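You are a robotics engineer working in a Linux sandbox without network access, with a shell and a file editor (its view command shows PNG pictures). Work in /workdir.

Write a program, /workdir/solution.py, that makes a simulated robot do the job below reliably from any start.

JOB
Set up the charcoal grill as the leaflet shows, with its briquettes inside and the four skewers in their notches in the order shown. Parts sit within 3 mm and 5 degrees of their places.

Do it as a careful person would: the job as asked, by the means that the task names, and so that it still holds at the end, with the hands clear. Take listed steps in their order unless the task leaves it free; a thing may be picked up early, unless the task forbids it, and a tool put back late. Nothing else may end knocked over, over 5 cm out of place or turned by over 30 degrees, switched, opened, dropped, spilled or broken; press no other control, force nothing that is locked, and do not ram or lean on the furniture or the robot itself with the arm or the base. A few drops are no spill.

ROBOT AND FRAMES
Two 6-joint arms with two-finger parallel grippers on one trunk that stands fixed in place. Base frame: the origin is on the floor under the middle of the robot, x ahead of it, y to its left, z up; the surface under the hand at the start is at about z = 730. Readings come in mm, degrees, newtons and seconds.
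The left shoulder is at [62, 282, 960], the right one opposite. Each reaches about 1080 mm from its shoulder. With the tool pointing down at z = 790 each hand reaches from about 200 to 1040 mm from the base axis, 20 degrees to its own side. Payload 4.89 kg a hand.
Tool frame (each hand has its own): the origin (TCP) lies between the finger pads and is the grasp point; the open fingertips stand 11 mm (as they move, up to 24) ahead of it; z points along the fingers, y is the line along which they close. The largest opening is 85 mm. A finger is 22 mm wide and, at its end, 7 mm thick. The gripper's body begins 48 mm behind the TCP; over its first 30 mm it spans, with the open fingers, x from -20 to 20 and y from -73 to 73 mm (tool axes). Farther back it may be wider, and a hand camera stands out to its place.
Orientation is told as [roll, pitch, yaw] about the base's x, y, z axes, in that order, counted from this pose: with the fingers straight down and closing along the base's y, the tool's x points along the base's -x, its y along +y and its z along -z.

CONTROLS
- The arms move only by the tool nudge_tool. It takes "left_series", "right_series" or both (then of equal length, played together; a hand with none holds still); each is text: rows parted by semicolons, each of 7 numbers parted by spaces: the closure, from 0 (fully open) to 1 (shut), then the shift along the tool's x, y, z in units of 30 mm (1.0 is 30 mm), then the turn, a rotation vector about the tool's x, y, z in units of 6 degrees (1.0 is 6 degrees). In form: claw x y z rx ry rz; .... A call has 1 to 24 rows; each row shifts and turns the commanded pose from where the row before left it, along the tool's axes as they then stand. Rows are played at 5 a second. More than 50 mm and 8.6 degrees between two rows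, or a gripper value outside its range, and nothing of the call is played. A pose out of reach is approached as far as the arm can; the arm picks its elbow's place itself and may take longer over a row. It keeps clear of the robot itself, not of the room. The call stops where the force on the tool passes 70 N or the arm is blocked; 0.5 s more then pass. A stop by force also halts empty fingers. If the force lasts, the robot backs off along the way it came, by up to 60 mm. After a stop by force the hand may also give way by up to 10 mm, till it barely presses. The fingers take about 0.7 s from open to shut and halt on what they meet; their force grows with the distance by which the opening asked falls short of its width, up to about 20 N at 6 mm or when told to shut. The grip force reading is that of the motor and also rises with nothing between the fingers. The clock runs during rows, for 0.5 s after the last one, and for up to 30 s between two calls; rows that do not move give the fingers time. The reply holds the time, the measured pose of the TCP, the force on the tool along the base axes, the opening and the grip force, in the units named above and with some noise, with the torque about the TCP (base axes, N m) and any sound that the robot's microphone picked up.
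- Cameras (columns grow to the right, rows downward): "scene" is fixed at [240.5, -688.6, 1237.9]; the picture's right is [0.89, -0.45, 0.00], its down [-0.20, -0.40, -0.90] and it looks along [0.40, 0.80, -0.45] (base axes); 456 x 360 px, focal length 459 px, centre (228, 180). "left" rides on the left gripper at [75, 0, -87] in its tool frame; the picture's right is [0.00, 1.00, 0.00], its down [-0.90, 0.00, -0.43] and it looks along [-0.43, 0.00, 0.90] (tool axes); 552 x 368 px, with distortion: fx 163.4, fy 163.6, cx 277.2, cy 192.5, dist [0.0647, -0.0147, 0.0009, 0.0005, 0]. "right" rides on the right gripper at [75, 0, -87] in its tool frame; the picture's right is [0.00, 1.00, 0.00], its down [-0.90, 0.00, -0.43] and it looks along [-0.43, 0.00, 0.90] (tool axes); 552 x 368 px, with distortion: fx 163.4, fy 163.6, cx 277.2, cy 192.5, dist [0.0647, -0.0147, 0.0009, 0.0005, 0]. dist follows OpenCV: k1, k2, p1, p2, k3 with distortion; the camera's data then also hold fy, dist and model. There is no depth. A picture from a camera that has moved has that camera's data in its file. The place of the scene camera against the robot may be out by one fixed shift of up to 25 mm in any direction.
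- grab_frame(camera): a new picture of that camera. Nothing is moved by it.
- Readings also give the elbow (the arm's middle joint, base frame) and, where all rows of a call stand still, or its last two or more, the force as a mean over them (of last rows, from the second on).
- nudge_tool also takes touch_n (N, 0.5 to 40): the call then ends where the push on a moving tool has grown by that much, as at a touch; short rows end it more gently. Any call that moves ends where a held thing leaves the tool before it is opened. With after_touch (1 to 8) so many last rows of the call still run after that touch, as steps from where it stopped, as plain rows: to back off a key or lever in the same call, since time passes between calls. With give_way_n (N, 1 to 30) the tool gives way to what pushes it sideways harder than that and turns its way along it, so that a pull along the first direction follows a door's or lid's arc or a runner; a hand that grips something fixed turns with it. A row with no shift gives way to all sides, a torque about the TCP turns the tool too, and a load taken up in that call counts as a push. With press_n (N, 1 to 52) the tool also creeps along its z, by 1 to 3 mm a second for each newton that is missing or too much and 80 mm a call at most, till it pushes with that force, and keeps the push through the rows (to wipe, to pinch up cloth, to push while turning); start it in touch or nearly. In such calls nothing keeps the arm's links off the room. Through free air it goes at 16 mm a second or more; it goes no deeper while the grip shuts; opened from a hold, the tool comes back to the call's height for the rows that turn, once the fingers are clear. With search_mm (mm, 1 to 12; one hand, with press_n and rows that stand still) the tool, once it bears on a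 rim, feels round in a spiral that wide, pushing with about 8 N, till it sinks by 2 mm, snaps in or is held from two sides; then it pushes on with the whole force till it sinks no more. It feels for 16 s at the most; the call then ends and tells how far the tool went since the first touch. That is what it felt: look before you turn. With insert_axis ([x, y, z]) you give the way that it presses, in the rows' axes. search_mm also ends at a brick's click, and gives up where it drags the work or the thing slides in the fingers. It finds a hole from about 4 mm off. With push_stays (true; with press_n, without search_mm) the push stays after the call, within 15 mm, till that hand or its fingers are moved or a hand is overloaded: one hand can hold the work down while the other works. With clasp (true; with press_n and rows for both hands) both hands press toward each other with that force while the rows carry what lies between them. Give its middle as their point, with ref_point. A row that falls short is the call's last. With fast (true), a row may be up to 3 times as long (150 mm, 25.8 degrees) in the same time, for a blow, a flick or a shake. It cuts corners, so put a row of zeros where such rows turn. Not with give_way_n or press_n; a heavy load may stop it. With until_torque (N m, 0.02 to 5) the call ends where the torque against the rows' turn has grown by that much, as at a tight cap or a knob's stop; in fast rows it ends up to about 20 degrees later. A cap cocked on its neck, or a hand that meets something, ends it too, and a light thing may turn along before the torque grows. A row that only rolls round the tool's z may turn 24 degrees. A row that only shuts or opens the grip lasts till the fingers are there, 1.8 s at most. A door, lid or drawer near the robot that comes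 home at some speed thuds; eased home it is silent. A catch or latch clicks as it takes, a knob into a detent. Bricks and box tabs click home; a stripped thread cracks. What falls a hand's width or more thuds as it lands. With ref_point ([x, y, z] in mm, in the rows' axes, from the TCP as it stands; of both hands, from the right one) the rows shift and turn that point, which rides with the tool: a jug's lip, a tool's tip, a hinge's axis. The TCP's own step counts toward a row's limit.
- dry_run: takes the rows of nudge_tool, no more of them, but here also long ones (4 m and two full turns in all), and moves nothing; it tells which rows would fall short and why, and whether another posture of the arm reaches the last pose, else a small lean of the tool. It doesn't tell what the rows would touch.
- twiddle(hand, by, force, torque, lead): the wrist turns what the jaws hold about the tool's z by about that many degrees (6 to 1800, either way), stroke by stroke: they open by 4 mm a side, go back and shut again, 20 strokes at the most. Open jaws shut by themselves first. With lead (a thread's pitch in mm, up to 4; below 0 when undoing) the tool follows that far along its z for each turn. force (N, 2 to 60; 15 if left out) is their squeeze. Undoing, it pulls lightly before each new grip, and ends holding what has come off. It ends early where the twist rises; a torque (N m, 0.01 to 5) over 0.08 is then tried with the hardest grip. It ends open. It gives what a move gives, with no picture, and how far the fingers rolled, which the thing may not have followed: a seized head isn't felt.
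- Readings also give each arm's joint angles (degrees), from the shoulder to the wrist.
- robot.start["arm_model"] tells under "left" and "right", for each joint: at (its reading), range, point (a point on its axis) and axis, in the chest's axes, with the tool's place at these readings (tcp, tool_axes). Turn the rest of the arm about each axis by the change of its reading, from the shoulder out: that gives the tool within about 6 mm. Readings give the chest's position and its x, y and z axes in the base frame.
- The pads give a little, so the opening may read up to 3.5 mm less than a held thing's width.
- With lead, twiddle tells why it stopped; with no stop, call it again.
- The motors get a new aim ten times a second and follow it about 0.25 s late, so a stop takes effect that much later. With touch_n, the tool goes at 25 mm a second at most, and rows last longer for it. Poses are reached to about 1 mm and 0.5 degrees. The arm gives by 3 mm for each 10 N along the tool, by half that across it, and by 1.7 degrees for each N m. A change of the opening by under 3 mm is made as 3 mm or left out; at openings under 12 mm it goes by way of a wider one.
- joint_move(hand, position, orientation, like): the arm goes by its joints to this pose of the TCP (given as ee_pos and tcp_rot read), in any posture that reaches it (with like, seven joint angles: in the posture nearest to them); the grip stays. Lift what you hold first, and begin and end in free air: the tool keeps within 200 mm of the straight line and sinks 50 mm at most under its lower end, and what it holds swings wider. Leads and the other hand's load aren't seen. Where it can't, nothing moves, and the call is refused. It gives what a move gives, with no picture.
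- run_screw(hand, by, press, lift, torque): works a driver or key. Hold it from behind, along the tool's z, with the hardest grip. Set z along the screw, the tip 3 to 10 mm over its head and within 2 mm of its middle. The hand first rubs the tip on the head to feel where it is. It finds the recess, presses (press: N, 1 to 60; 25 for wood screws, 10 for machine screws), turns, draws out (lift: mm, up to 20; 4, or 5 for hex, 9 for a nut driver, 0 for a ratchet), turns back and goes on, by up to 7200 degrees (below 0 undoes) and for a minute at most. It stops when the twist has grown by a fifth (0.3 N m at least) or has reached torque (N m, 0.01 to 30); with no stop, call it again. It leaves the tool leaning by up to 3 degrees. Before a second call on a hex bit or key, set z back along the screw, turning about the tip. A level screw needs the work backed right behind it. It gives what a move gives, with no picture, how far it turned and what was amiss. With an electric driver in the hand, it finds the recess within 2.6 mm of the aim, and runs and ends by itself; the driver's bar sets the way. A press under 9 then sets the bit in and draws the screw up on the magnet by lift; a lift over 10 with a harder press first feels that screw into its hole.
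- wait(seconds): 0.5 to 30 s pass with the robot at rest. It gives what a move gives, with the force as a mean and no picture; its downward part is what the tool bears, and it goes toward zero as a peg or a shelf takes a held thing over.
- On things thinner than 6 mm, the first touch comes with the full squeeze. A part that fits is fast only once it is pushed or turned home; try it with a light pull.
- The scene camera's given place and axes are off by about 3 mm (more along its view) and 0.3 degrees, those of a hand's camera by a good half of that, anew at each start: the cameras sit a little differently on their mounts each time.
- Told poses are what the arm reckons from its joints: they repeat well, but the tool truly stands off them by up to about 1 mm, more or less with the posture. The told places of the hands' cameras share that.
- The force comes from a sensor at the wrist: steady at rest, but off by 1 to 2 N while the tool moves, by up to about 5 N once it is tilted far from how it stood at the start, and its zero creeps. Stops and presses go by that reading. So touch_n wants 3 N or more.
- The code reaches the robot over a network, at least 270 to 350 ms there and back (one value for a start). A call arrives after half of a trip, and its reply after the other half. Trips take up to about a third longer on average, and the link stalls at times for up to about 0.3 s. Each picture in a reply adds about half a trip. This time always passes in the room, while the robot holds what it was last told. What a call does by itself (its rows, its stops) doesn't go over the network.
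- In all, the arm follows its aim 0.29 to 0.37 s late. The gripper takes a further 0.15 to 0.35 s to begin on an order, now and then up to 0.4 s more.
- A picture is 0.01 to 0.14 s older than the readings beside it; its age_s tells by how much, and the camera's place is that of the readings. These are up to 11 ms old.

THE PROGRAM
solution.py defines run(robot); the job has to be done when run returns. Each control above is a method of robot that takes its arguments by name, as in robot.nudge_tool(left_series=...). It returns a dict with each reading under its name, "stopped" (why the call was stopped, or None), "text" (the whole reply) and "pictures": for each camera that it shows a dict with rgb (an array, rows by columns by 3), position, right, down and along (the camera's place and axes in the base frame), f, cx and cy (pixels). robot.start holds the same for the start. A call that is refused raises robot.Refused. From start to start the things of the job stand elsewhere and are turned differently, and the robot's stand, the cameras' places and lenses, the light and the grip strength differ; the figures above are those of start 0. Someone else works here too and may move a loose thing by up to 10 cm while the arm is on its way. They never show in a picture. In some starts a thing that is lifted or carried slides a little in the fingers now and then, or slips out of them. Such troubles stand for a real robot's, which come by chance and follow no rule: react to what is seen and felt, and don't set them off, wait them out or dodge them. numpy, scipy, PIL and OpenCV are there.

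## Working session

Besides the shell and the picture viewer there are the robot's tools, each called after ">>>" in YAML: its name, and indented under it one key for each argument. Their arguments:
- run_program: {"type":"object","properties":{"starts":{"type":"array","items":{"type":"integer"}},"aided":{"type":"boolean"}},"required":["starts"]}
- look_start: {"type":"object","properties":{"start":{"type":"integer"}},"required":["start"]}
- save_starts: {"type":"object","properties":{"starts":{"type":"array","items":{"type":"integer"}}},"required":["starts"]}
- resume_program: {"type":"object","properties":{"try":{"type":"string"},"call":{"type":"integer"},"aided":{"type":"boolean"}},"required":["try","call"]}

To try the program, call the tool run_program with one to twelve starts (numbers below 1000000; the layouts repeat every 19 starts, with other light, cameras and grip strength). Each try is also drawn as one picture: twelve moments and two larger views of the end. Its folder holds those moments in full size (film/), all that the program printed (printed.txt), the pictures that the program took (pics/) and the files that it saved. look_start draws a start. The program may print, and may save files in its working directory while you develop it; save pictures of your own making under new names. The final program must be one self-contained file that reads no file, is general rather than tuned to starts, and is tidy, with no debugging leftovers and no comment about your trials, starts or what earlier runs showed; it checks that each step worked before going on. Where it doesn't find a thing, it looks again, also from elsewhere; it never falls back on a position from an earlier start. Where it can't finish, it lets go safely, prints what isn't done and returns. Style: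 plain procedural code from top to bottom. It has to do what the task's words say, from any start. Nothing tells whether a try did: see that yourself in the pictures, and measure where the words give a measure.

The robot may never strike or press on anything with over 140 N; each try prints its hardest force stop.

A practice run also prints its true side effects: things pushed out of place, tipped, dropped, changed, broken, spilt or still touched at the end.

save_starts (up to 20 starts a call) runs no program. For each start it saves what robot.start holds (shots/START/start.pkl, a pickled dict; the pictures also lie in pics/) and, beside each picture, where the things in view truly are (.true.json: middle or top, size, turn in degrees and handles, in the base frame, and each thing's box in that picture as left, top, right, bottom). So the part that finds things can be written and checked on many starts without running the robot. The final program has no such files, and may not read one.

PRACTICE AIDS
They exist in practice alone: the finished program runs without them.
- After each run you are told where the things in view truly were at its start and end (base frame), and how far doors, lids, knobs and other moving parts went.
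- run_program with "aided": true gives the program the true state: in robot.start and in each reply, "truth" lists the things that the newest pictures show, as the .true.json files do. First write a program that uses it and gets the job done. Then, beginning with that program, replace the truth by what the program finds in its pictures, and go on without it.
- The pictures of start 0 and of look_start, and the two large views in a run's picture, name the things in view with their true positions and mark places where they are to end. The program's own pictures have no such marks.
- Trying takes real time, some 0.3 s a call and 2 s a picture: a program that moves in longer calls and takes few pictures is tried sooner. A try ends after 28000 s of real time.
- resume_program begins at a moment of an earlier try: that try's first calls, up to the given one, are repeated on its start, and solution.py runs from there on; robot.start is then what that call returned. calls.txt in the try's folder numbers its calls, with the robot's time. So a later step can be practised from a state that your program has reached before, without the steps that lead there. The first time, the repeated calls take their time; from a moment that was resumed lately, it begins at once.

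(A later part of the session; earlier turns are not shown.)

View /workdir/runs/029_start804/film.png

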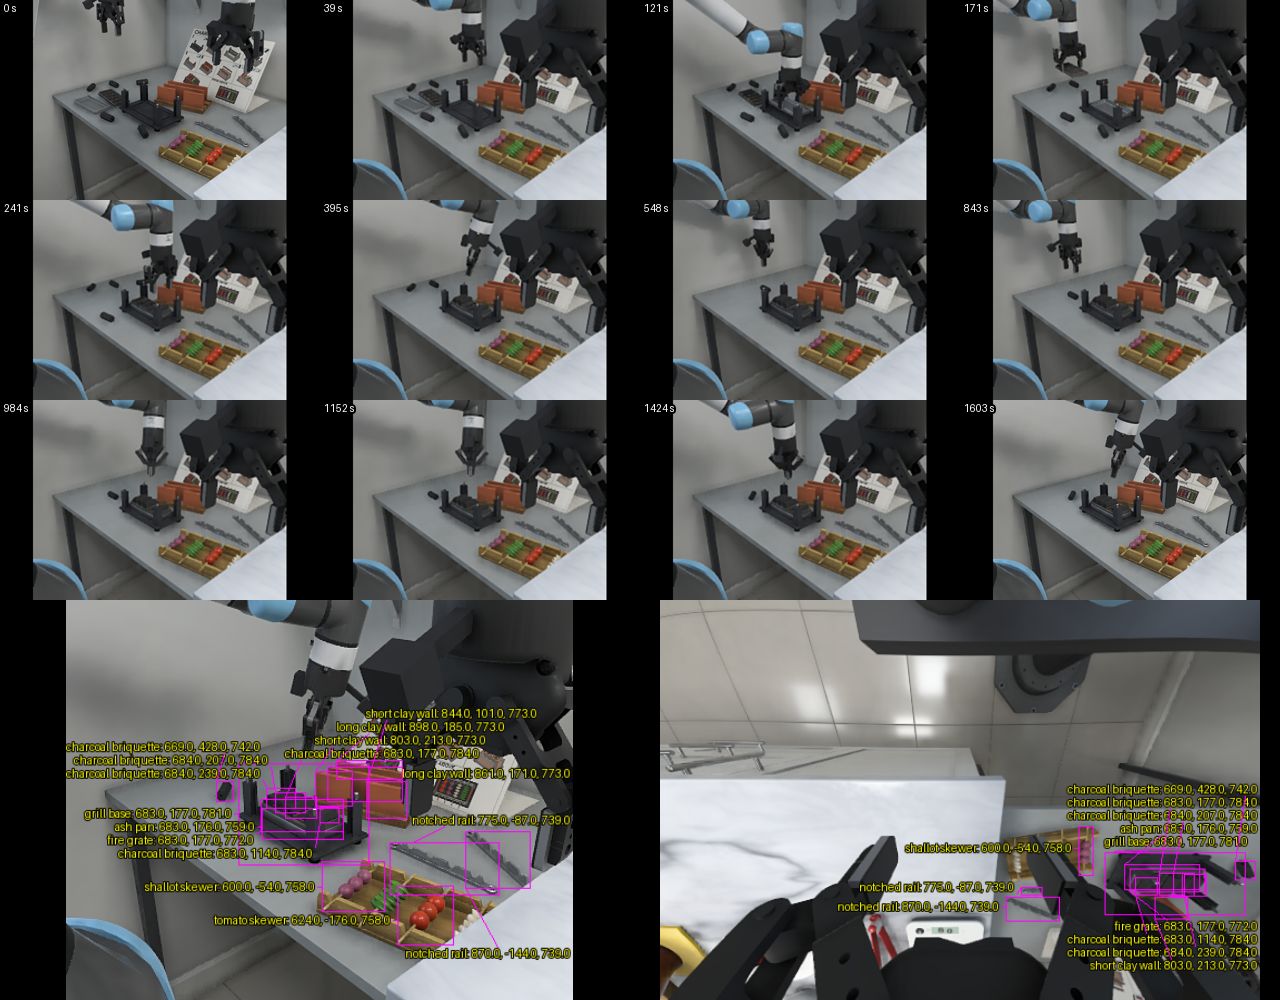

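```bash
cd /workdir && sed -n 185,330p runs/029_start804/calls.txt | cut -c1-170
```

```text
185 444.6 s nudge_tool
186 446.8 s nudge_tool
187 448.9 s nudge_tool
188 450.9 s nudge_tool
189 451.2 s grab_frame
190 459.8 s nudge_tool
191 463.2 s nudge_tool
192 463.6 s grab_frame
193 466.2 s nudge_tool
194 466.6 s grab_frame
195 468.2 s nudge_tool
196 471.4 s nudge_tool
197 473.9 s nudge_tool
198 475.9 s nudge_tool
199 478.5 s nudge_tool
200 478.9 s grab_frame
201 481.6 s nudge_tool
202 487.4 s nudge_tool
203 490.8 s nudge_tool
204 493.0 s nudge_tool
205 495.1 s nudge_tool
206 497.5 s nudge_tool
207 503.3 s nudge_tool
208 503.7 s grab_frame
209 506.3 s nudge_tool
210 506.7 s grab_frame
211 508.3 s nudge_tool
212 511.6 s nudge_tool
213 514.0 s nudge_tool
214 516.0 s nudge_tool
215 518.7 s nudge_tool
216 519.1 s grab_frame
217 523.7 s nudge_tool
218 524.0 s grab_frame
219 525.7 s nudge_tool
220 529.8 s nudge_tool
221 534.9 s nudge_tool
222 538.9 s nudge_tool
223 541.5 s nudge_tool
224 543.6 s nudge_tool
225 545.4 s nudge_tool
226 548.2 s nudge_tool
227 554.1 s nudge_tool
228 555.5 s nudge_tool
229 555.9 s grab_frame
230 561.4 s nudge_tool
231 561.7 s grab_frame
232 567.7 s nudge_tool
233 571.5 s nudge_tool
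234 571.9 s grab_frame
235 577.3 s nudge_tool
236 577.6 s grab_frame
237 588.6 s nudge_tool
238 590.9 s nudge_tool
239 591.2 s grab_frame
240 593.9 s nudge_tool
241 594.2 s grab_frame
242 595.9 s nudge_tool
243 599.1 s nudge_tool
244 601.3 s nudge_tool
245 603.3 s nudge_tool
246 605.9 s nudge_tool
247 606.2 s grab_frame
248 611.3 s nudge_tool
249 611.7 s grab_frame
250 613.3 s nudge_tool
251 617.2 s nudge_tool
252 623.6 s nudge_tool
253 629.5 s nudge_tool
254 632.3 s nudge_tool
255 634.7 s nudge_tool
256 636.7 s nudge_tool
257 639.1 s nudge_tool
258 641.7 s nudge_tool
259 647.6 s nudge_tool
260 649.7 s nudge_tool
261 650.0 s grab_frame
262 655.4 s nudge_tool
263 655.8 s grab_frame
264 661.2 s nudge_tool
265 661.6 s grab_frame
266 667.0 s nudge_tool
267 667.3 s grab_frame
268 674.3 s nudge_tool
269 675.7 s nudge_tool
270 676.1 s grab_frame
271 678.7 s nudge_tool
272 679.0 s grab_frame
273 680.7 s nudge_tool
274 683.9 s nudge_tool
275 686.1 s nudge_tool
276 688.1 s nudge_tool
277 690.8 s nudge_tool
278 691.1 s grab_frame
279 695.8 s nudge_tool
280 696.1 s grab_frame
281 697.8 s nudge_tool
282 701.9 s nudge_tool
283 707.0 s nudge_tool
284 712.8 s nudge_tool
285 716.0 s nudge_tool
286 718.4 s nudge_tool
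287 720.4 s nudge_tool
288 722.8 s nudge_tool
289 725.4 s nudge_tool
290 731.3 s nudge_tool
291 733.3 s nudge_tool
292 733.6 s grab_frame
293 739.0 s nudge_tool
294 739.4 s grab_frame
295 744.8 s nudge_tool
296 745.1 s grab_frame
297 750.5 s nudge_tool
298 750.9 s grab_frame
299 758.0 s nudge_tool
300 759.4 s nudge_tool
301 759.8 s grab_frame
302 762.4 s nudge_tool
303 762.8 s grab_frame
304 764.4 s nudge_tool
305 767.6 s nudge_tool
306 770.1 s nudge_tool
307 772.1 s nudge_tool
308 774.7 s nudge_tool
309 775.0 s grab_frame
310 779.6 s nudge_tool
311 780.0 s grab_frame
312 781.7 s nudge_tool
313 785.7 s nudge_tool
314 790.7 s nudge_tool
315 796.5 s nudge_tool
316 799.7 s nudge_tool
317 802.0 s nudge_tool
318 804.0 s nudge_tool
319 806.4 s nudge_tool
320 809.0 s nudge_tool
321 814.8 s nudge_tool
322 816.8 s nudge_tool
323 817.1 s grab_frame
324 822.3 s nudge_tool
325 822.7 s grab_frame
326 828.2 s nudge_tool
327 828.5 s grab_frame
328 833.9 s nudge_tool
329 834.3 s grab_frame
330 841.4 s nudge_tool
```

```bash
cd /workdir && cat src/f_motion.py src/g_task.py src/g_update.py
```

```text
# ---------------------------------------------------------------- moving the arms

TRAVEL_HEIGHT = 128.0
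# The units of a row of nudge_tool; the tool's x and z point the other way than those of a hand's frame.
ROW_UNITS = np.array([-30, 30, -30, -6, 6, -6])


def balls_along(start, end, radius, count):
    return np.c_[np.linspace(start, end, count), np.full(count, radius)]


@cache
def gripper_balls(opening):
    y, tip = opening / 2, -finger_reach(opening)
    finger = np.vstack([balls_along((x, y + 3.8, tip + 3.8), (x, y + 3.8, tip + 38), 4.0, 8)
                        for x in (-7.5, -2.5, 2.5, 7.5)]
                       + [balls_along((x, y + 7, tip + 18), (x, y + 8, tip + 38), 6.0, 4) for x in (-5, 5)]
                       + [balls_along((x, y + 8, tip + 44), (x, y + 25, tip + 52), 8.0, 4) for x in (-7, 7)]
                       + [balls_along((x, y + 8, tip + 46), (x, 14, 78), 9.0, 5) for x in (-11, 11)]
                       + [balls_along((0, y + 22, tip + 58), (0, 55, 78), 15.0, 3)])
    body = np.vstack([balls_along((0, 0, 90), (0, 0, 190), 42.0, 5),
                      [[-75, 0, 90, 22], [-80, 0, 104, 32], [-50, 0, 110, 25], [42, 0, 110, 25]]])
    return np.vstack([finger, finger * [1, -1, 1, 1], body])


def hand_balls(frame, opening, load):
    """The hand at a pose, as balls. The load is given by its corners, in the hand's frame."""
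    balls = np.vstack([gripper_balls(opening), np.c_[np.reshape(load, (-1, 3)), np.zeros(len(load))]])
    return np.c_[carried(frame, balls[:, :3]), balls[:, 3]]


def posture(hand, frame):
    """The arm with its elbow up: heading, roll of the last joint, distance from shoulder to wrist, links as balls."""
    side, up = SIDE[hand], frame[:3, 2]
    foot, wrist = np.array([60, 420 * side, 960]), frame[:3, 3] + 242 * up
    span = wrist - foot
    heading = np.arctan2(span[1], span[0]) + side * np.arcsin(min(134 / np.hypot(*span[:2]), 1))
    ahead, left = np.array([np.cos(heading), np.sin(heading), 0]), np.array([-np.sin(heading), np.cos(heading), 0])
    link = unit(np.cross(left, up))
    bend = wrist - 100 * link
    forward, upward = (bend - foot) @ ahead, bend[2] - foot[2]
    stretch = np.hypot(forward, upward)
    rise = np.arctan2(upward, forward) + np.arccos(min((425 ** 2 + stretch ** 2 - 392 ** 2) / (850 * stretch), 1))
    elbow = foot + 425 * (np.cos(rise) * ahead + [0, 0, np.sin(rise)]) - 7 * side * left
    outer = bend + 127 * side * left
    links = np.vstack([balls_along(elbow, outer, 60.0, 7), balls_along(outer, bend, 58.0, 3),
                       balls_along(bend, wrist, 56.0, 3)])
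    roll = np.arctan2(frame[:3, 0] @ np.cross(up, link), frame[:3, 0] @ link)
    return np.degrees(heading), np.degrees(roll), stretch, links


def room_solids():
    """Table, side wall, back wall, the shelf on it, the counter to the right, and the leaflet."""
    front, back, right, left = state['table']
    leaflets = [thing for thing in state['things'] if thing['name'] == 'leaflet']
    return [box(front, back, right, left, 0, TABLE), box(-500, back, left, left + 200, 0, 2000),
            box(back, back + 200, -1000, left, 0, 2000), box(front + 500, back, right + 130, left, 1235, 1265),
            box(front - 100, back, -1000, right, 0, 900), *solids_of(leaflets)]


def freedom(hand, frame, opening, obstacles, load=()):
    """How much room the arm has at a pose, in mm at the fingers; negative if it can't be there."""
    _, roll, stretch, links = posture(hand, frame)
    limits = min((808 - stretch) / 4, (171 - abs(roll)) / 2)
    if limits < 0:
        return limits
    return min(limits, (clearance(links, obstacles) - 10) / 4, clearance(hand_balls(frame, opening, load), obstacles))


def travel_pose(frame, opening, load=()):
    """The pose, raised or lowered until the hand and its load pass over everything on the table."""
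    balls, standing = hand_balls(frame, opening, load), others_than(state['held'] and state['held']['thing'])
    tops = [top_of(thing) + 18 for thing in standing if thing['name'] != 'leaflet']
    return raised(frame, max([TABLE + TRAVEL_HEIGHT, *tops]) - (balls[:, 2] - balls[:, 3]).min())


def drawn_back(frame, height):
    """The hand's pose that much higher; over the first stretch the pads keep to their planes."""
    closing = frame[:3, 1]
    return pose(*min(height, 30) * unit([0, 0, 1] - closing[2] * closing)) @ raised(frame, max(height - 30, 0))


def coordinates(hand, frame):
    """Position, lean and turn of a pose; the turn is counted so that the last joint stays within its range."""
    axis = np.cross([0, 0, 1], frame[:3, 2])
    lean = unit(axis) * np.degrees(np.arctan2(np.linalg.norm(axis), frame[2, 2]))
    turn = yaw_of(nudged(np.eye(4), [0, 0, 0, *-lean]) @ frame)
    heading, roll = posture(hand, frame)[:2]
    return np.r_[frame[:3, 3], lean[:2], turn + 360 * round((heading + roll - turn) / 360)]


def pose_at(values):
    return nudged(pose(*values[:3]), [0, 0, 0, *values[3:5], 0]) @ pose(yaw=values[5])


def path(first, last, step=42.0):
    """Poses between two sets of coordinates, one for each row, starting and ending gently."""
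    span = last - first
    shift, turn = np.linalg.norm(span[:3]), np.linalg.norm(span[3:5]) + abs(span[5])
    count = int(np.ceil(1.3 * max(shift / step, turn / 8, 0.5)))
    shares = np.arange(1, count + 1) / count
    return [pose_at(first + span * share) for share in shares - 0.045 * np.sin(2 * np.pi * shares)]


def read_pose(hand):
    roll, pitch, yaw = state['reply'][hand + '_tcp_rot']
    return pose(*state['reply'][hand + '_ee_pos'], yaw, pitch, roll)


def width(hand):
    return state['reply'][hand + '_grip_width']


def holding(plan):
    return max(plan['across'] - 6, plan['squeeze'] + 0.9) < width(plan['hand']) < plan['across'] + 3


def play(hand, frames, still=2, **options):
    """Takes the hand through the poses, one a row. Returns why it stopped short, or None."""
    closure = 1 - state['opening'][hand] / FULL_OPENING
    frames = frames + [[state['aim'][hand], *frames][-1]] * still
    for first in range(0, len(frames), 24):
        aims = frames[first:first + 24]
        changes = [change_between(a, b) for a, b in zip([state['aim'][hand], *aims], aims)]
        rows = [' '.join('%.5f' % value for value in (closure, *change / ROW_UNITS)) for change in changes]
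        state['reply'] = state['robot'].nudge_tool(**{hand + '_series': '; '.join(rows)}, **options)
        stopped = state['reply']['stopped']
        if not stopped and np.any(np.abs(change_between(aims[-1], read_pose(hand))) > [15, 15, 15, 5, 5, 5]):
            stopped = 'fell short'
        slipped = state['held'] and ('left the tool' in (stopped or '') or not holding(state['held']))
        state['aim'][hand] = read_pose(hand) if stopped else aims[-1]
        if slipped:
            raise Slipped
        if stopped:
            return stopped
    return None


def move(hand, goal, step=42.0, **options):
    return play(hand, path(coordinates(hand, state['aim'][hand]), coordinates(hand, goal), step), **options)


def set_opening(hand, opening):
    state['opening'][hand] = opening
    if play(hand, [], still=4):
        play(hand, [], still=4)


def open_space(hand):
    """A place over the table where the arm is free to turn."""
    _, _, right, left = state['table']
    return np.array([520, min(300, left - 330) if hand == 'left' else max(-150, right + 250)])


def travel(hand, goal, load=()):
    """Goes to the goal over the things on the table, by the way that leaves enough room."""
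    first, last = coordinates(hand, state['aim'][hand]), coordinates(hand, goal)
    safe = max(travel_pose(frame, width(hand), load)[2, 3] for frame in [state['aim'][hand], *path(first, last)])
    start, end = (np.r_[each[:2], max(each[2], safe), each[3:]] for each in (first, last))
    middle, obstacles, best, best_room = open_space(hand), room_solids(), None, -np.inf
    turn_first, turn_last = [np.r_[start[:3], end[3:]]], [np.r_[end[:3], start[3:]]]
    for way in ([], turn_first, turn_last, [np.r_[middle, start[2:]], np.r_[middle, end[2:]]]):
        stops = [first, start, *way, end, last]
        frames = [frame for a, b in zip(stops, stops[1:]) if np.abs(b - a).max() > 0.01 for frame in path(a, b)]
        room = min((freedom(hand, frame, width(hand), obstacles, load) for frame in frames), default=0)
        if room > best_room + 0.5:
            best, best_room = frames, room
        if room > 8:
            break
    if best_room < -8:
        raise Trouble('the %s arm finds no free way' % hand)
    if play(hand, best):
        raise Trouble('the %s arm was stopped on its way' % hand)


def look(hand):
    picture = state['robot'].grab_frame(camera=hand)['pictures'][hand]
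    state['aim'][hand] = told_camera(picture) @ inverse(state['told mount'][hand])
    return make_view(hand, picture, state['aim'][hand], width(hand))


def look_from(hand, goal):
    """A picture from the pose, or from as near to it as the arm has room."""
    nearer = (pose(*share * (open_space(hand) - goal[:2, 3])) @ goal for share in np.linspace(0, 1, 21))
    travel(hand, next((frame for frame in nearer if freedom(hand, frame, width(hand), room_solids()) > 2), goal))
    return look(hand)


def told_camera(picture):
    camera, axes = pose(*picture['position']), np.transpose([picture['right'], picture['down'], picture['along']])
    camera[:3, :3] = Rotation.from_matrix(axes).as_matrix()
    return camera


def take_turn(hand):
    """Parks the other arm, high and out of the way."""
    for other in SIDE:
        if other != hand and state['parked'] != other:
            park(other)
            state['parked'] = other


def park(hand):
    travel(hand, pose(345, min(state['table'][3] - 220, 480) if hand == 'left' else -400, 1080))


# ---------------------------------------------------------------- learning the room

def measure_table():
    """Calibrates both cameras and finds the table's front edge and the wall at its left."""
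    views = []
    for hand in SIDE:
        first = state['robot'].start['pictures'][hand]
        _, y, z = state['aim'][hand][:3, 3]
        own = [make_view(hand, first, state['aim'][hand], width(hand))]
        move(hand, pose(500, y, max(z, 1020)))
        own.append(look(hand))
        state['mount'][hand], found = calibrate_camera(own)
        state['white'][hand] = np.mean([view['table'][1:] for view in own], 0)
        if found < 0.7:
            raise Trouble('the %s camera does not show its fingers' % hand)
        views += [dict(view, camera=view['where'] @ state['mount'][hand]) for view in own]
    xs, ys = np.arange(200, 760, CELL), np.arange(-200, 900, CELL)
    edges = plan_view(views, (200, 760, -200, 900), TABLE, KINDS['pan'])[..., 0]
    front = farthest_line(xs, np.percentile(edges[ys < 500], 25, axis=0))
    left = farthest_line(ys, np.percentile(-edges[:, xs > front + 20], 30, axis=1) * (ys > 450))
    state['table'] = front, front + TABLE_DEPTH, left - TABLE_WIDTH, left


def farthest_line(positions, strengths):
    if strengths.max() < 0.15:
        raise Trouble('the edges of the table do not show')
    last = np.flatnonzero(strengths > 0.6 * strengths.max())[-1]
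    return positions[np.argmax(strengths * (np.abs(positions - positions[last]) < 10))]


def survey(shift=0.0):
    """Pictures of the whole table."""
    front, _, _, left = state['table']
    views = []
    for hand, lanes in (('right', (left - 790, left - 590)), ('left', (left - 400, left - 195))):
        take_turn(hand)
        for lane, order in zip(lanes, (1, -1)):
            for x, pitch in [(130, 0), (280, 0), (415, -15)][::order]:
                views.append(look_from(hand, pose(front + x - shift, lane - shift, 920, pitch=pitch)))
    return views


def whole_table():
    front, _, right, left = state['table']
    return front + 15, front + 620, right + 20, left - 20


def find_everything():
    wanted = [name for name, count in COUNTS.items() for _ in range(count)]
    for shift in (0, 60):
        views = survey(shift)
        for name in list(wanted):
            frame = find(name, views, whole_table(), state['things'])
            if frame is not None:
                wanted.remove(name)
                members = {'full rack': [('rack', np.eye(4))] + WALL_SLOTS, 'leaflet foot': [('leaflet', np.eye(4))]}
                state['things'] += [{'name': member, 'pose': frame @ offset, 'rest': usual_rest(member), 'place': None,
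                                     'fallen': False, 'misses': 0, 'tries': 0, 'failed grips': []}
                                    for member, offset in members.get(name, [(name, np.eye(4))])]
        if not wanted:
            return
    raise Trouble('not found: ' + ', '.join(wanted))


def the(name):
    return next(thing for thing in state['things'] if thing['name'] == name)


def others_than(*left_out):
    return [thing for thing in state['things'] if not any(thing is each for each in left_out)]


# ---------------------------------------------------------------- keeping track of the things

def levelled(thing):
    """The thing's pose, at the height and in the attitude in which it rests."""
    return pose(*thing['pose'][:2, 3], 0, yaw_of(thing['pose'] @ inverse(thing['rest']))) @ thing['rest']


def settle(thing, frame, anew=False):
    """Notes a thing's new pose, with the base's also those of the parts in it. Anew: it rests in another way now."""
    thing['pose'] = frame
    if anew:
        thing['rest'] = pose(*-frame[:2, 3]) @ frame
    for each in state['things']:
        if each['place'] is not None and thing['name'] == 'base':
            each['pose'] = frame @ each['place']


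def sight(thing, view):
    """Brings a thing's pose up to date from a view; False if it doesn't show where it was."""
    frame, edges, colour = judge(thing['name'], levelled(thing), [view], others_than(thing), (6, 6, 0.7, 0.3, 0.3, 4))
    found = edges > 0.5 and colour > 0.15
    if found:
        settle(thing, frame)
    return found


def stands_out(part):
    return part['place'] is not None and top_of(part) > TABLE + 85


def sight_base(views, slack=(4, 4, 0.7, 0.3, 0.3, 2)):
    """Like sight, for the base together with the walls and rails that it carries."""
    base = the('base')
    fitted = [thing for thing in state['things'] if stands_out(thing)]
    blockers = solids_of(neighbours(others_than(base, *fitted), base['pose']))
    frame, edges = fit('base', levelled(base), views, slack, blockers,
                       fittings=solids_of(dict(thing, pose=thing['place']) for thing in fitted))
    if edges > 0.45:
        settle(base, frame)
    return edges > 0.45


def look_round(centre):
    """Pictures of a place on the table from four sides, taken by the arm that reaches it well."""
    hand = min(SIDE, key=lambda each: max(posture(each, pose(*centre, 900))[2], 680) + 20 * (each == state['parked']))
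    take_turn(hand)
    set_opening(hand, 0)
    heading = posture(hand, pose(*centre, 900))[0]
    return [look_from(hand, raised(travel_pose(pose(*centre, 0, heading + turn) @ pose(-20, pitch=-15), 0), 30))
            for turn in (-135, -45, 45, 135)]


def resting(name, frame):
    """The pose nearest to this one in which a part lies still on the table or in its holder."""
    corners, middle = KINDS[name]['corners'], middle_of(name, frame)
    pairs = [(frame @ each, pose(*middle[:2], 0, yaw_of(frame @ each @ inverse(rest))) @ rest)
             for each in KINDS[name]['symmetries'] for rest in [usual_rest(name), *KINDS[name]['rests']]]
    distances = [np.linalg.norm(carried(now, corners) - carried(then, corners), axis=1).max() for now, then in pairs]
    return pairs[np.argmin(distances)][1]


def free_places(name):
    taken = [thing['place'] for thing in state['things'] if thing['name'] == name and thing['place'] is not None]
    return [place @ turn for place in PLACES[name][0] for turn in KINDS[name]['turns']
            if all(np.linalg.norm((other - place)[:3, 3]) > 10 for other in taken)]


def on_table(points):
    front, back, right, left = state['table']
    return np.all((points[..., :2] > [front, right]) & (points[..., :2] < [back, left]))


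def to_be_checked(part, beside):
    """Guides, pegs and walls keep most fitted parts in their places; they are checked only with the base."""
    exposed = SKEWERS + ('briquette',) * bool(free_places('long wall'))
    return part['place'] is None or part['name'] in exposed or beside['name'] == 'base' and stands_out(part)


def locate(thing, views, centre, others):
    """Notes where a part near the centre is: in a place in the base, at rest, or anyhow. Tells how well it shows."""
    name, base = thing['name'], the('base')['pose']
    trust, thing['place'] = 0.3 if thing['place'] is not None else 0.1, None
    guesses = []
    for guess in hunt(name, views, centre, others):
        guess = most_alike(name, guess, thing['pose'])
        if on_table(middle_of(name, guess)) and all(difference(other, guess) > 6 for other in guesses):
            guesses.append(guess)
    trials = [(guess, (4, 4, 4, 4, 4, 4), 0, None) for guess in guesses[:6]]
    trials += [(thing['pose'] @ pose(roll=lean), (4, 4, 4, 4, 4, 4), 0, None) for lean in range(-24, 25, 8)
               if 'wall' in name]
    trials += [(most_alike(name, resting(name, guess), thing['pose']), (5, 5, 0.3, 0.3, 0.3, 4), 0.1, None)
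               for guess in guesses[:3]]
    trials += [(base @ place, (1.5, 1.5, 0.5, 0.3, 0.3, 1), trust, place) for place in free_places(name)
               if np.linalg.norm((base @ place)[:2, 3] - centre) < 140]
    results = [(0, 0, thing['pose'], None)]
    for guess, slack, bonus, place in trials:
        frame, edges, colour = judge(name, guess, views, others, slack)
        gap = max(clearance(skin_of(name, frame @ roll), solids_of(others)) for roll in KINDS[name]['rolls'])
        overlap = max(-2 - gap, 0) if place is None else 0
        results.append((edges + 0.3 * colour + bonus - overlap / 10, edges + 0.3 * colour, frame, place))
    _, merit, frame, thing['place'] = max(results, key=lambda result: result[0])
    settle(thing, raised(frame, max(TABLE - carried(frame, KINDS[name]['corners'])[:, 2].min(), 0)), anew=True)
    return merit


def relocate(thing, views):
    """Looks for the base or a holder, which stay level, near where it was."""
    name, (x, y) = thing['name'], thing['pose'][:2, 3]
    apart = [each for each in others_than(thing) if each['place'] is None and HOLDER.get(each['name']) != name]
    frame = find(name, views, (x - 130, x + 130, y - 130, y + 130), apart)
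    if frame is not None:
        settle(thing, most_alike(name, frame, thing['pose']))
    return frame is not None


def shows(thing, views):
    """Whether a thing shows about where it was; a loose one is brought up to date."""
    if thing['name'] == 'base':
        return sight_base(views, (12, 12, 0.7, 0.3, 0.3, 6))
    if thing['place'] is not None:
        return judge(thing['name'], thing['pose'], views, others_than(thing), (2, 2, 0.7, 0.3, 0.3, 2))[1] > 0.55
    frame, edges, _ = judge(thing['name'], levelled(thing), views, others_than(thing), (10, 10, 0.7, 0.3, 0.3, 6))
    if edges > 0.55:
        settle(thing, frame)
    return edges > 0.55


def search_table(thing):
    """Notes where on the whole table a thing may be."""
    views = survey()
    for rest in [usual_rest(thing['name']), *KINDS[thing['name']]['rests']]:
        frame = find(thing['name'], views, whole_table(), others_than(thing), rest)
        if frame is not None:
            thing['place'] = None
            settle(thing, frame, anew=True)
            return


def take_stock(thing):
    """Looks round a thing that isn't where it should be, and brings it and its neighbours up to date.

    Loose parts of its own kind that have moved too are first told from it one by one.
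    """
    findings = []
    for attempt in range(4):
        if attempt == 2:
            search_table(thing)
        centre = middle_of(thing['name'], thing['pose'])[:2]
        views = look_round(centre)
        near = neighbours(others_than(thing, the('leaflet')), pose(*centre), 200)
        for each in near:
            if each['name'] not in PLACES and not shows(each, views):
                relocate(each, views)
        doubted = [each for each in near
                   if each['name'] in PLACES and to_be_checked(each, thing) and not shows(each, views)]
        alike = [thing] + [each for each in doubted if each['name'] == thing['name'] and each['place'] is None]
        for index, each in enumerate(alike if len(alike) > 1 else []):
            locate(each, views, centre, others_than(*alike[index:]))
        if thing['name'] in PLACES:
            merit = locate(thing, views, centre, others_than(thing))
        else:
            merit = float(shows(thing, views) or relocate(thing, views))
        for each in doubted:
            if not shows(each, views):
                locate(each, views, middle_of(each['name'], each['pose'])[:2], others_than(each))
        if merit > 0.75 and (attempt or np.linalg.norm(middle_of(thing['name'], thing['pose'])[:2] - centre) < 80):
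            return
        findings.append((merit, dict(thing)))
    merit, likeliest = max(findings, key=lambda finding: finding[0])
    if merit < 0.55:
        thing['place'] = None
        raise Trouble('the %s is lost' % thing['name'])
    thing.update(likeliest)
```

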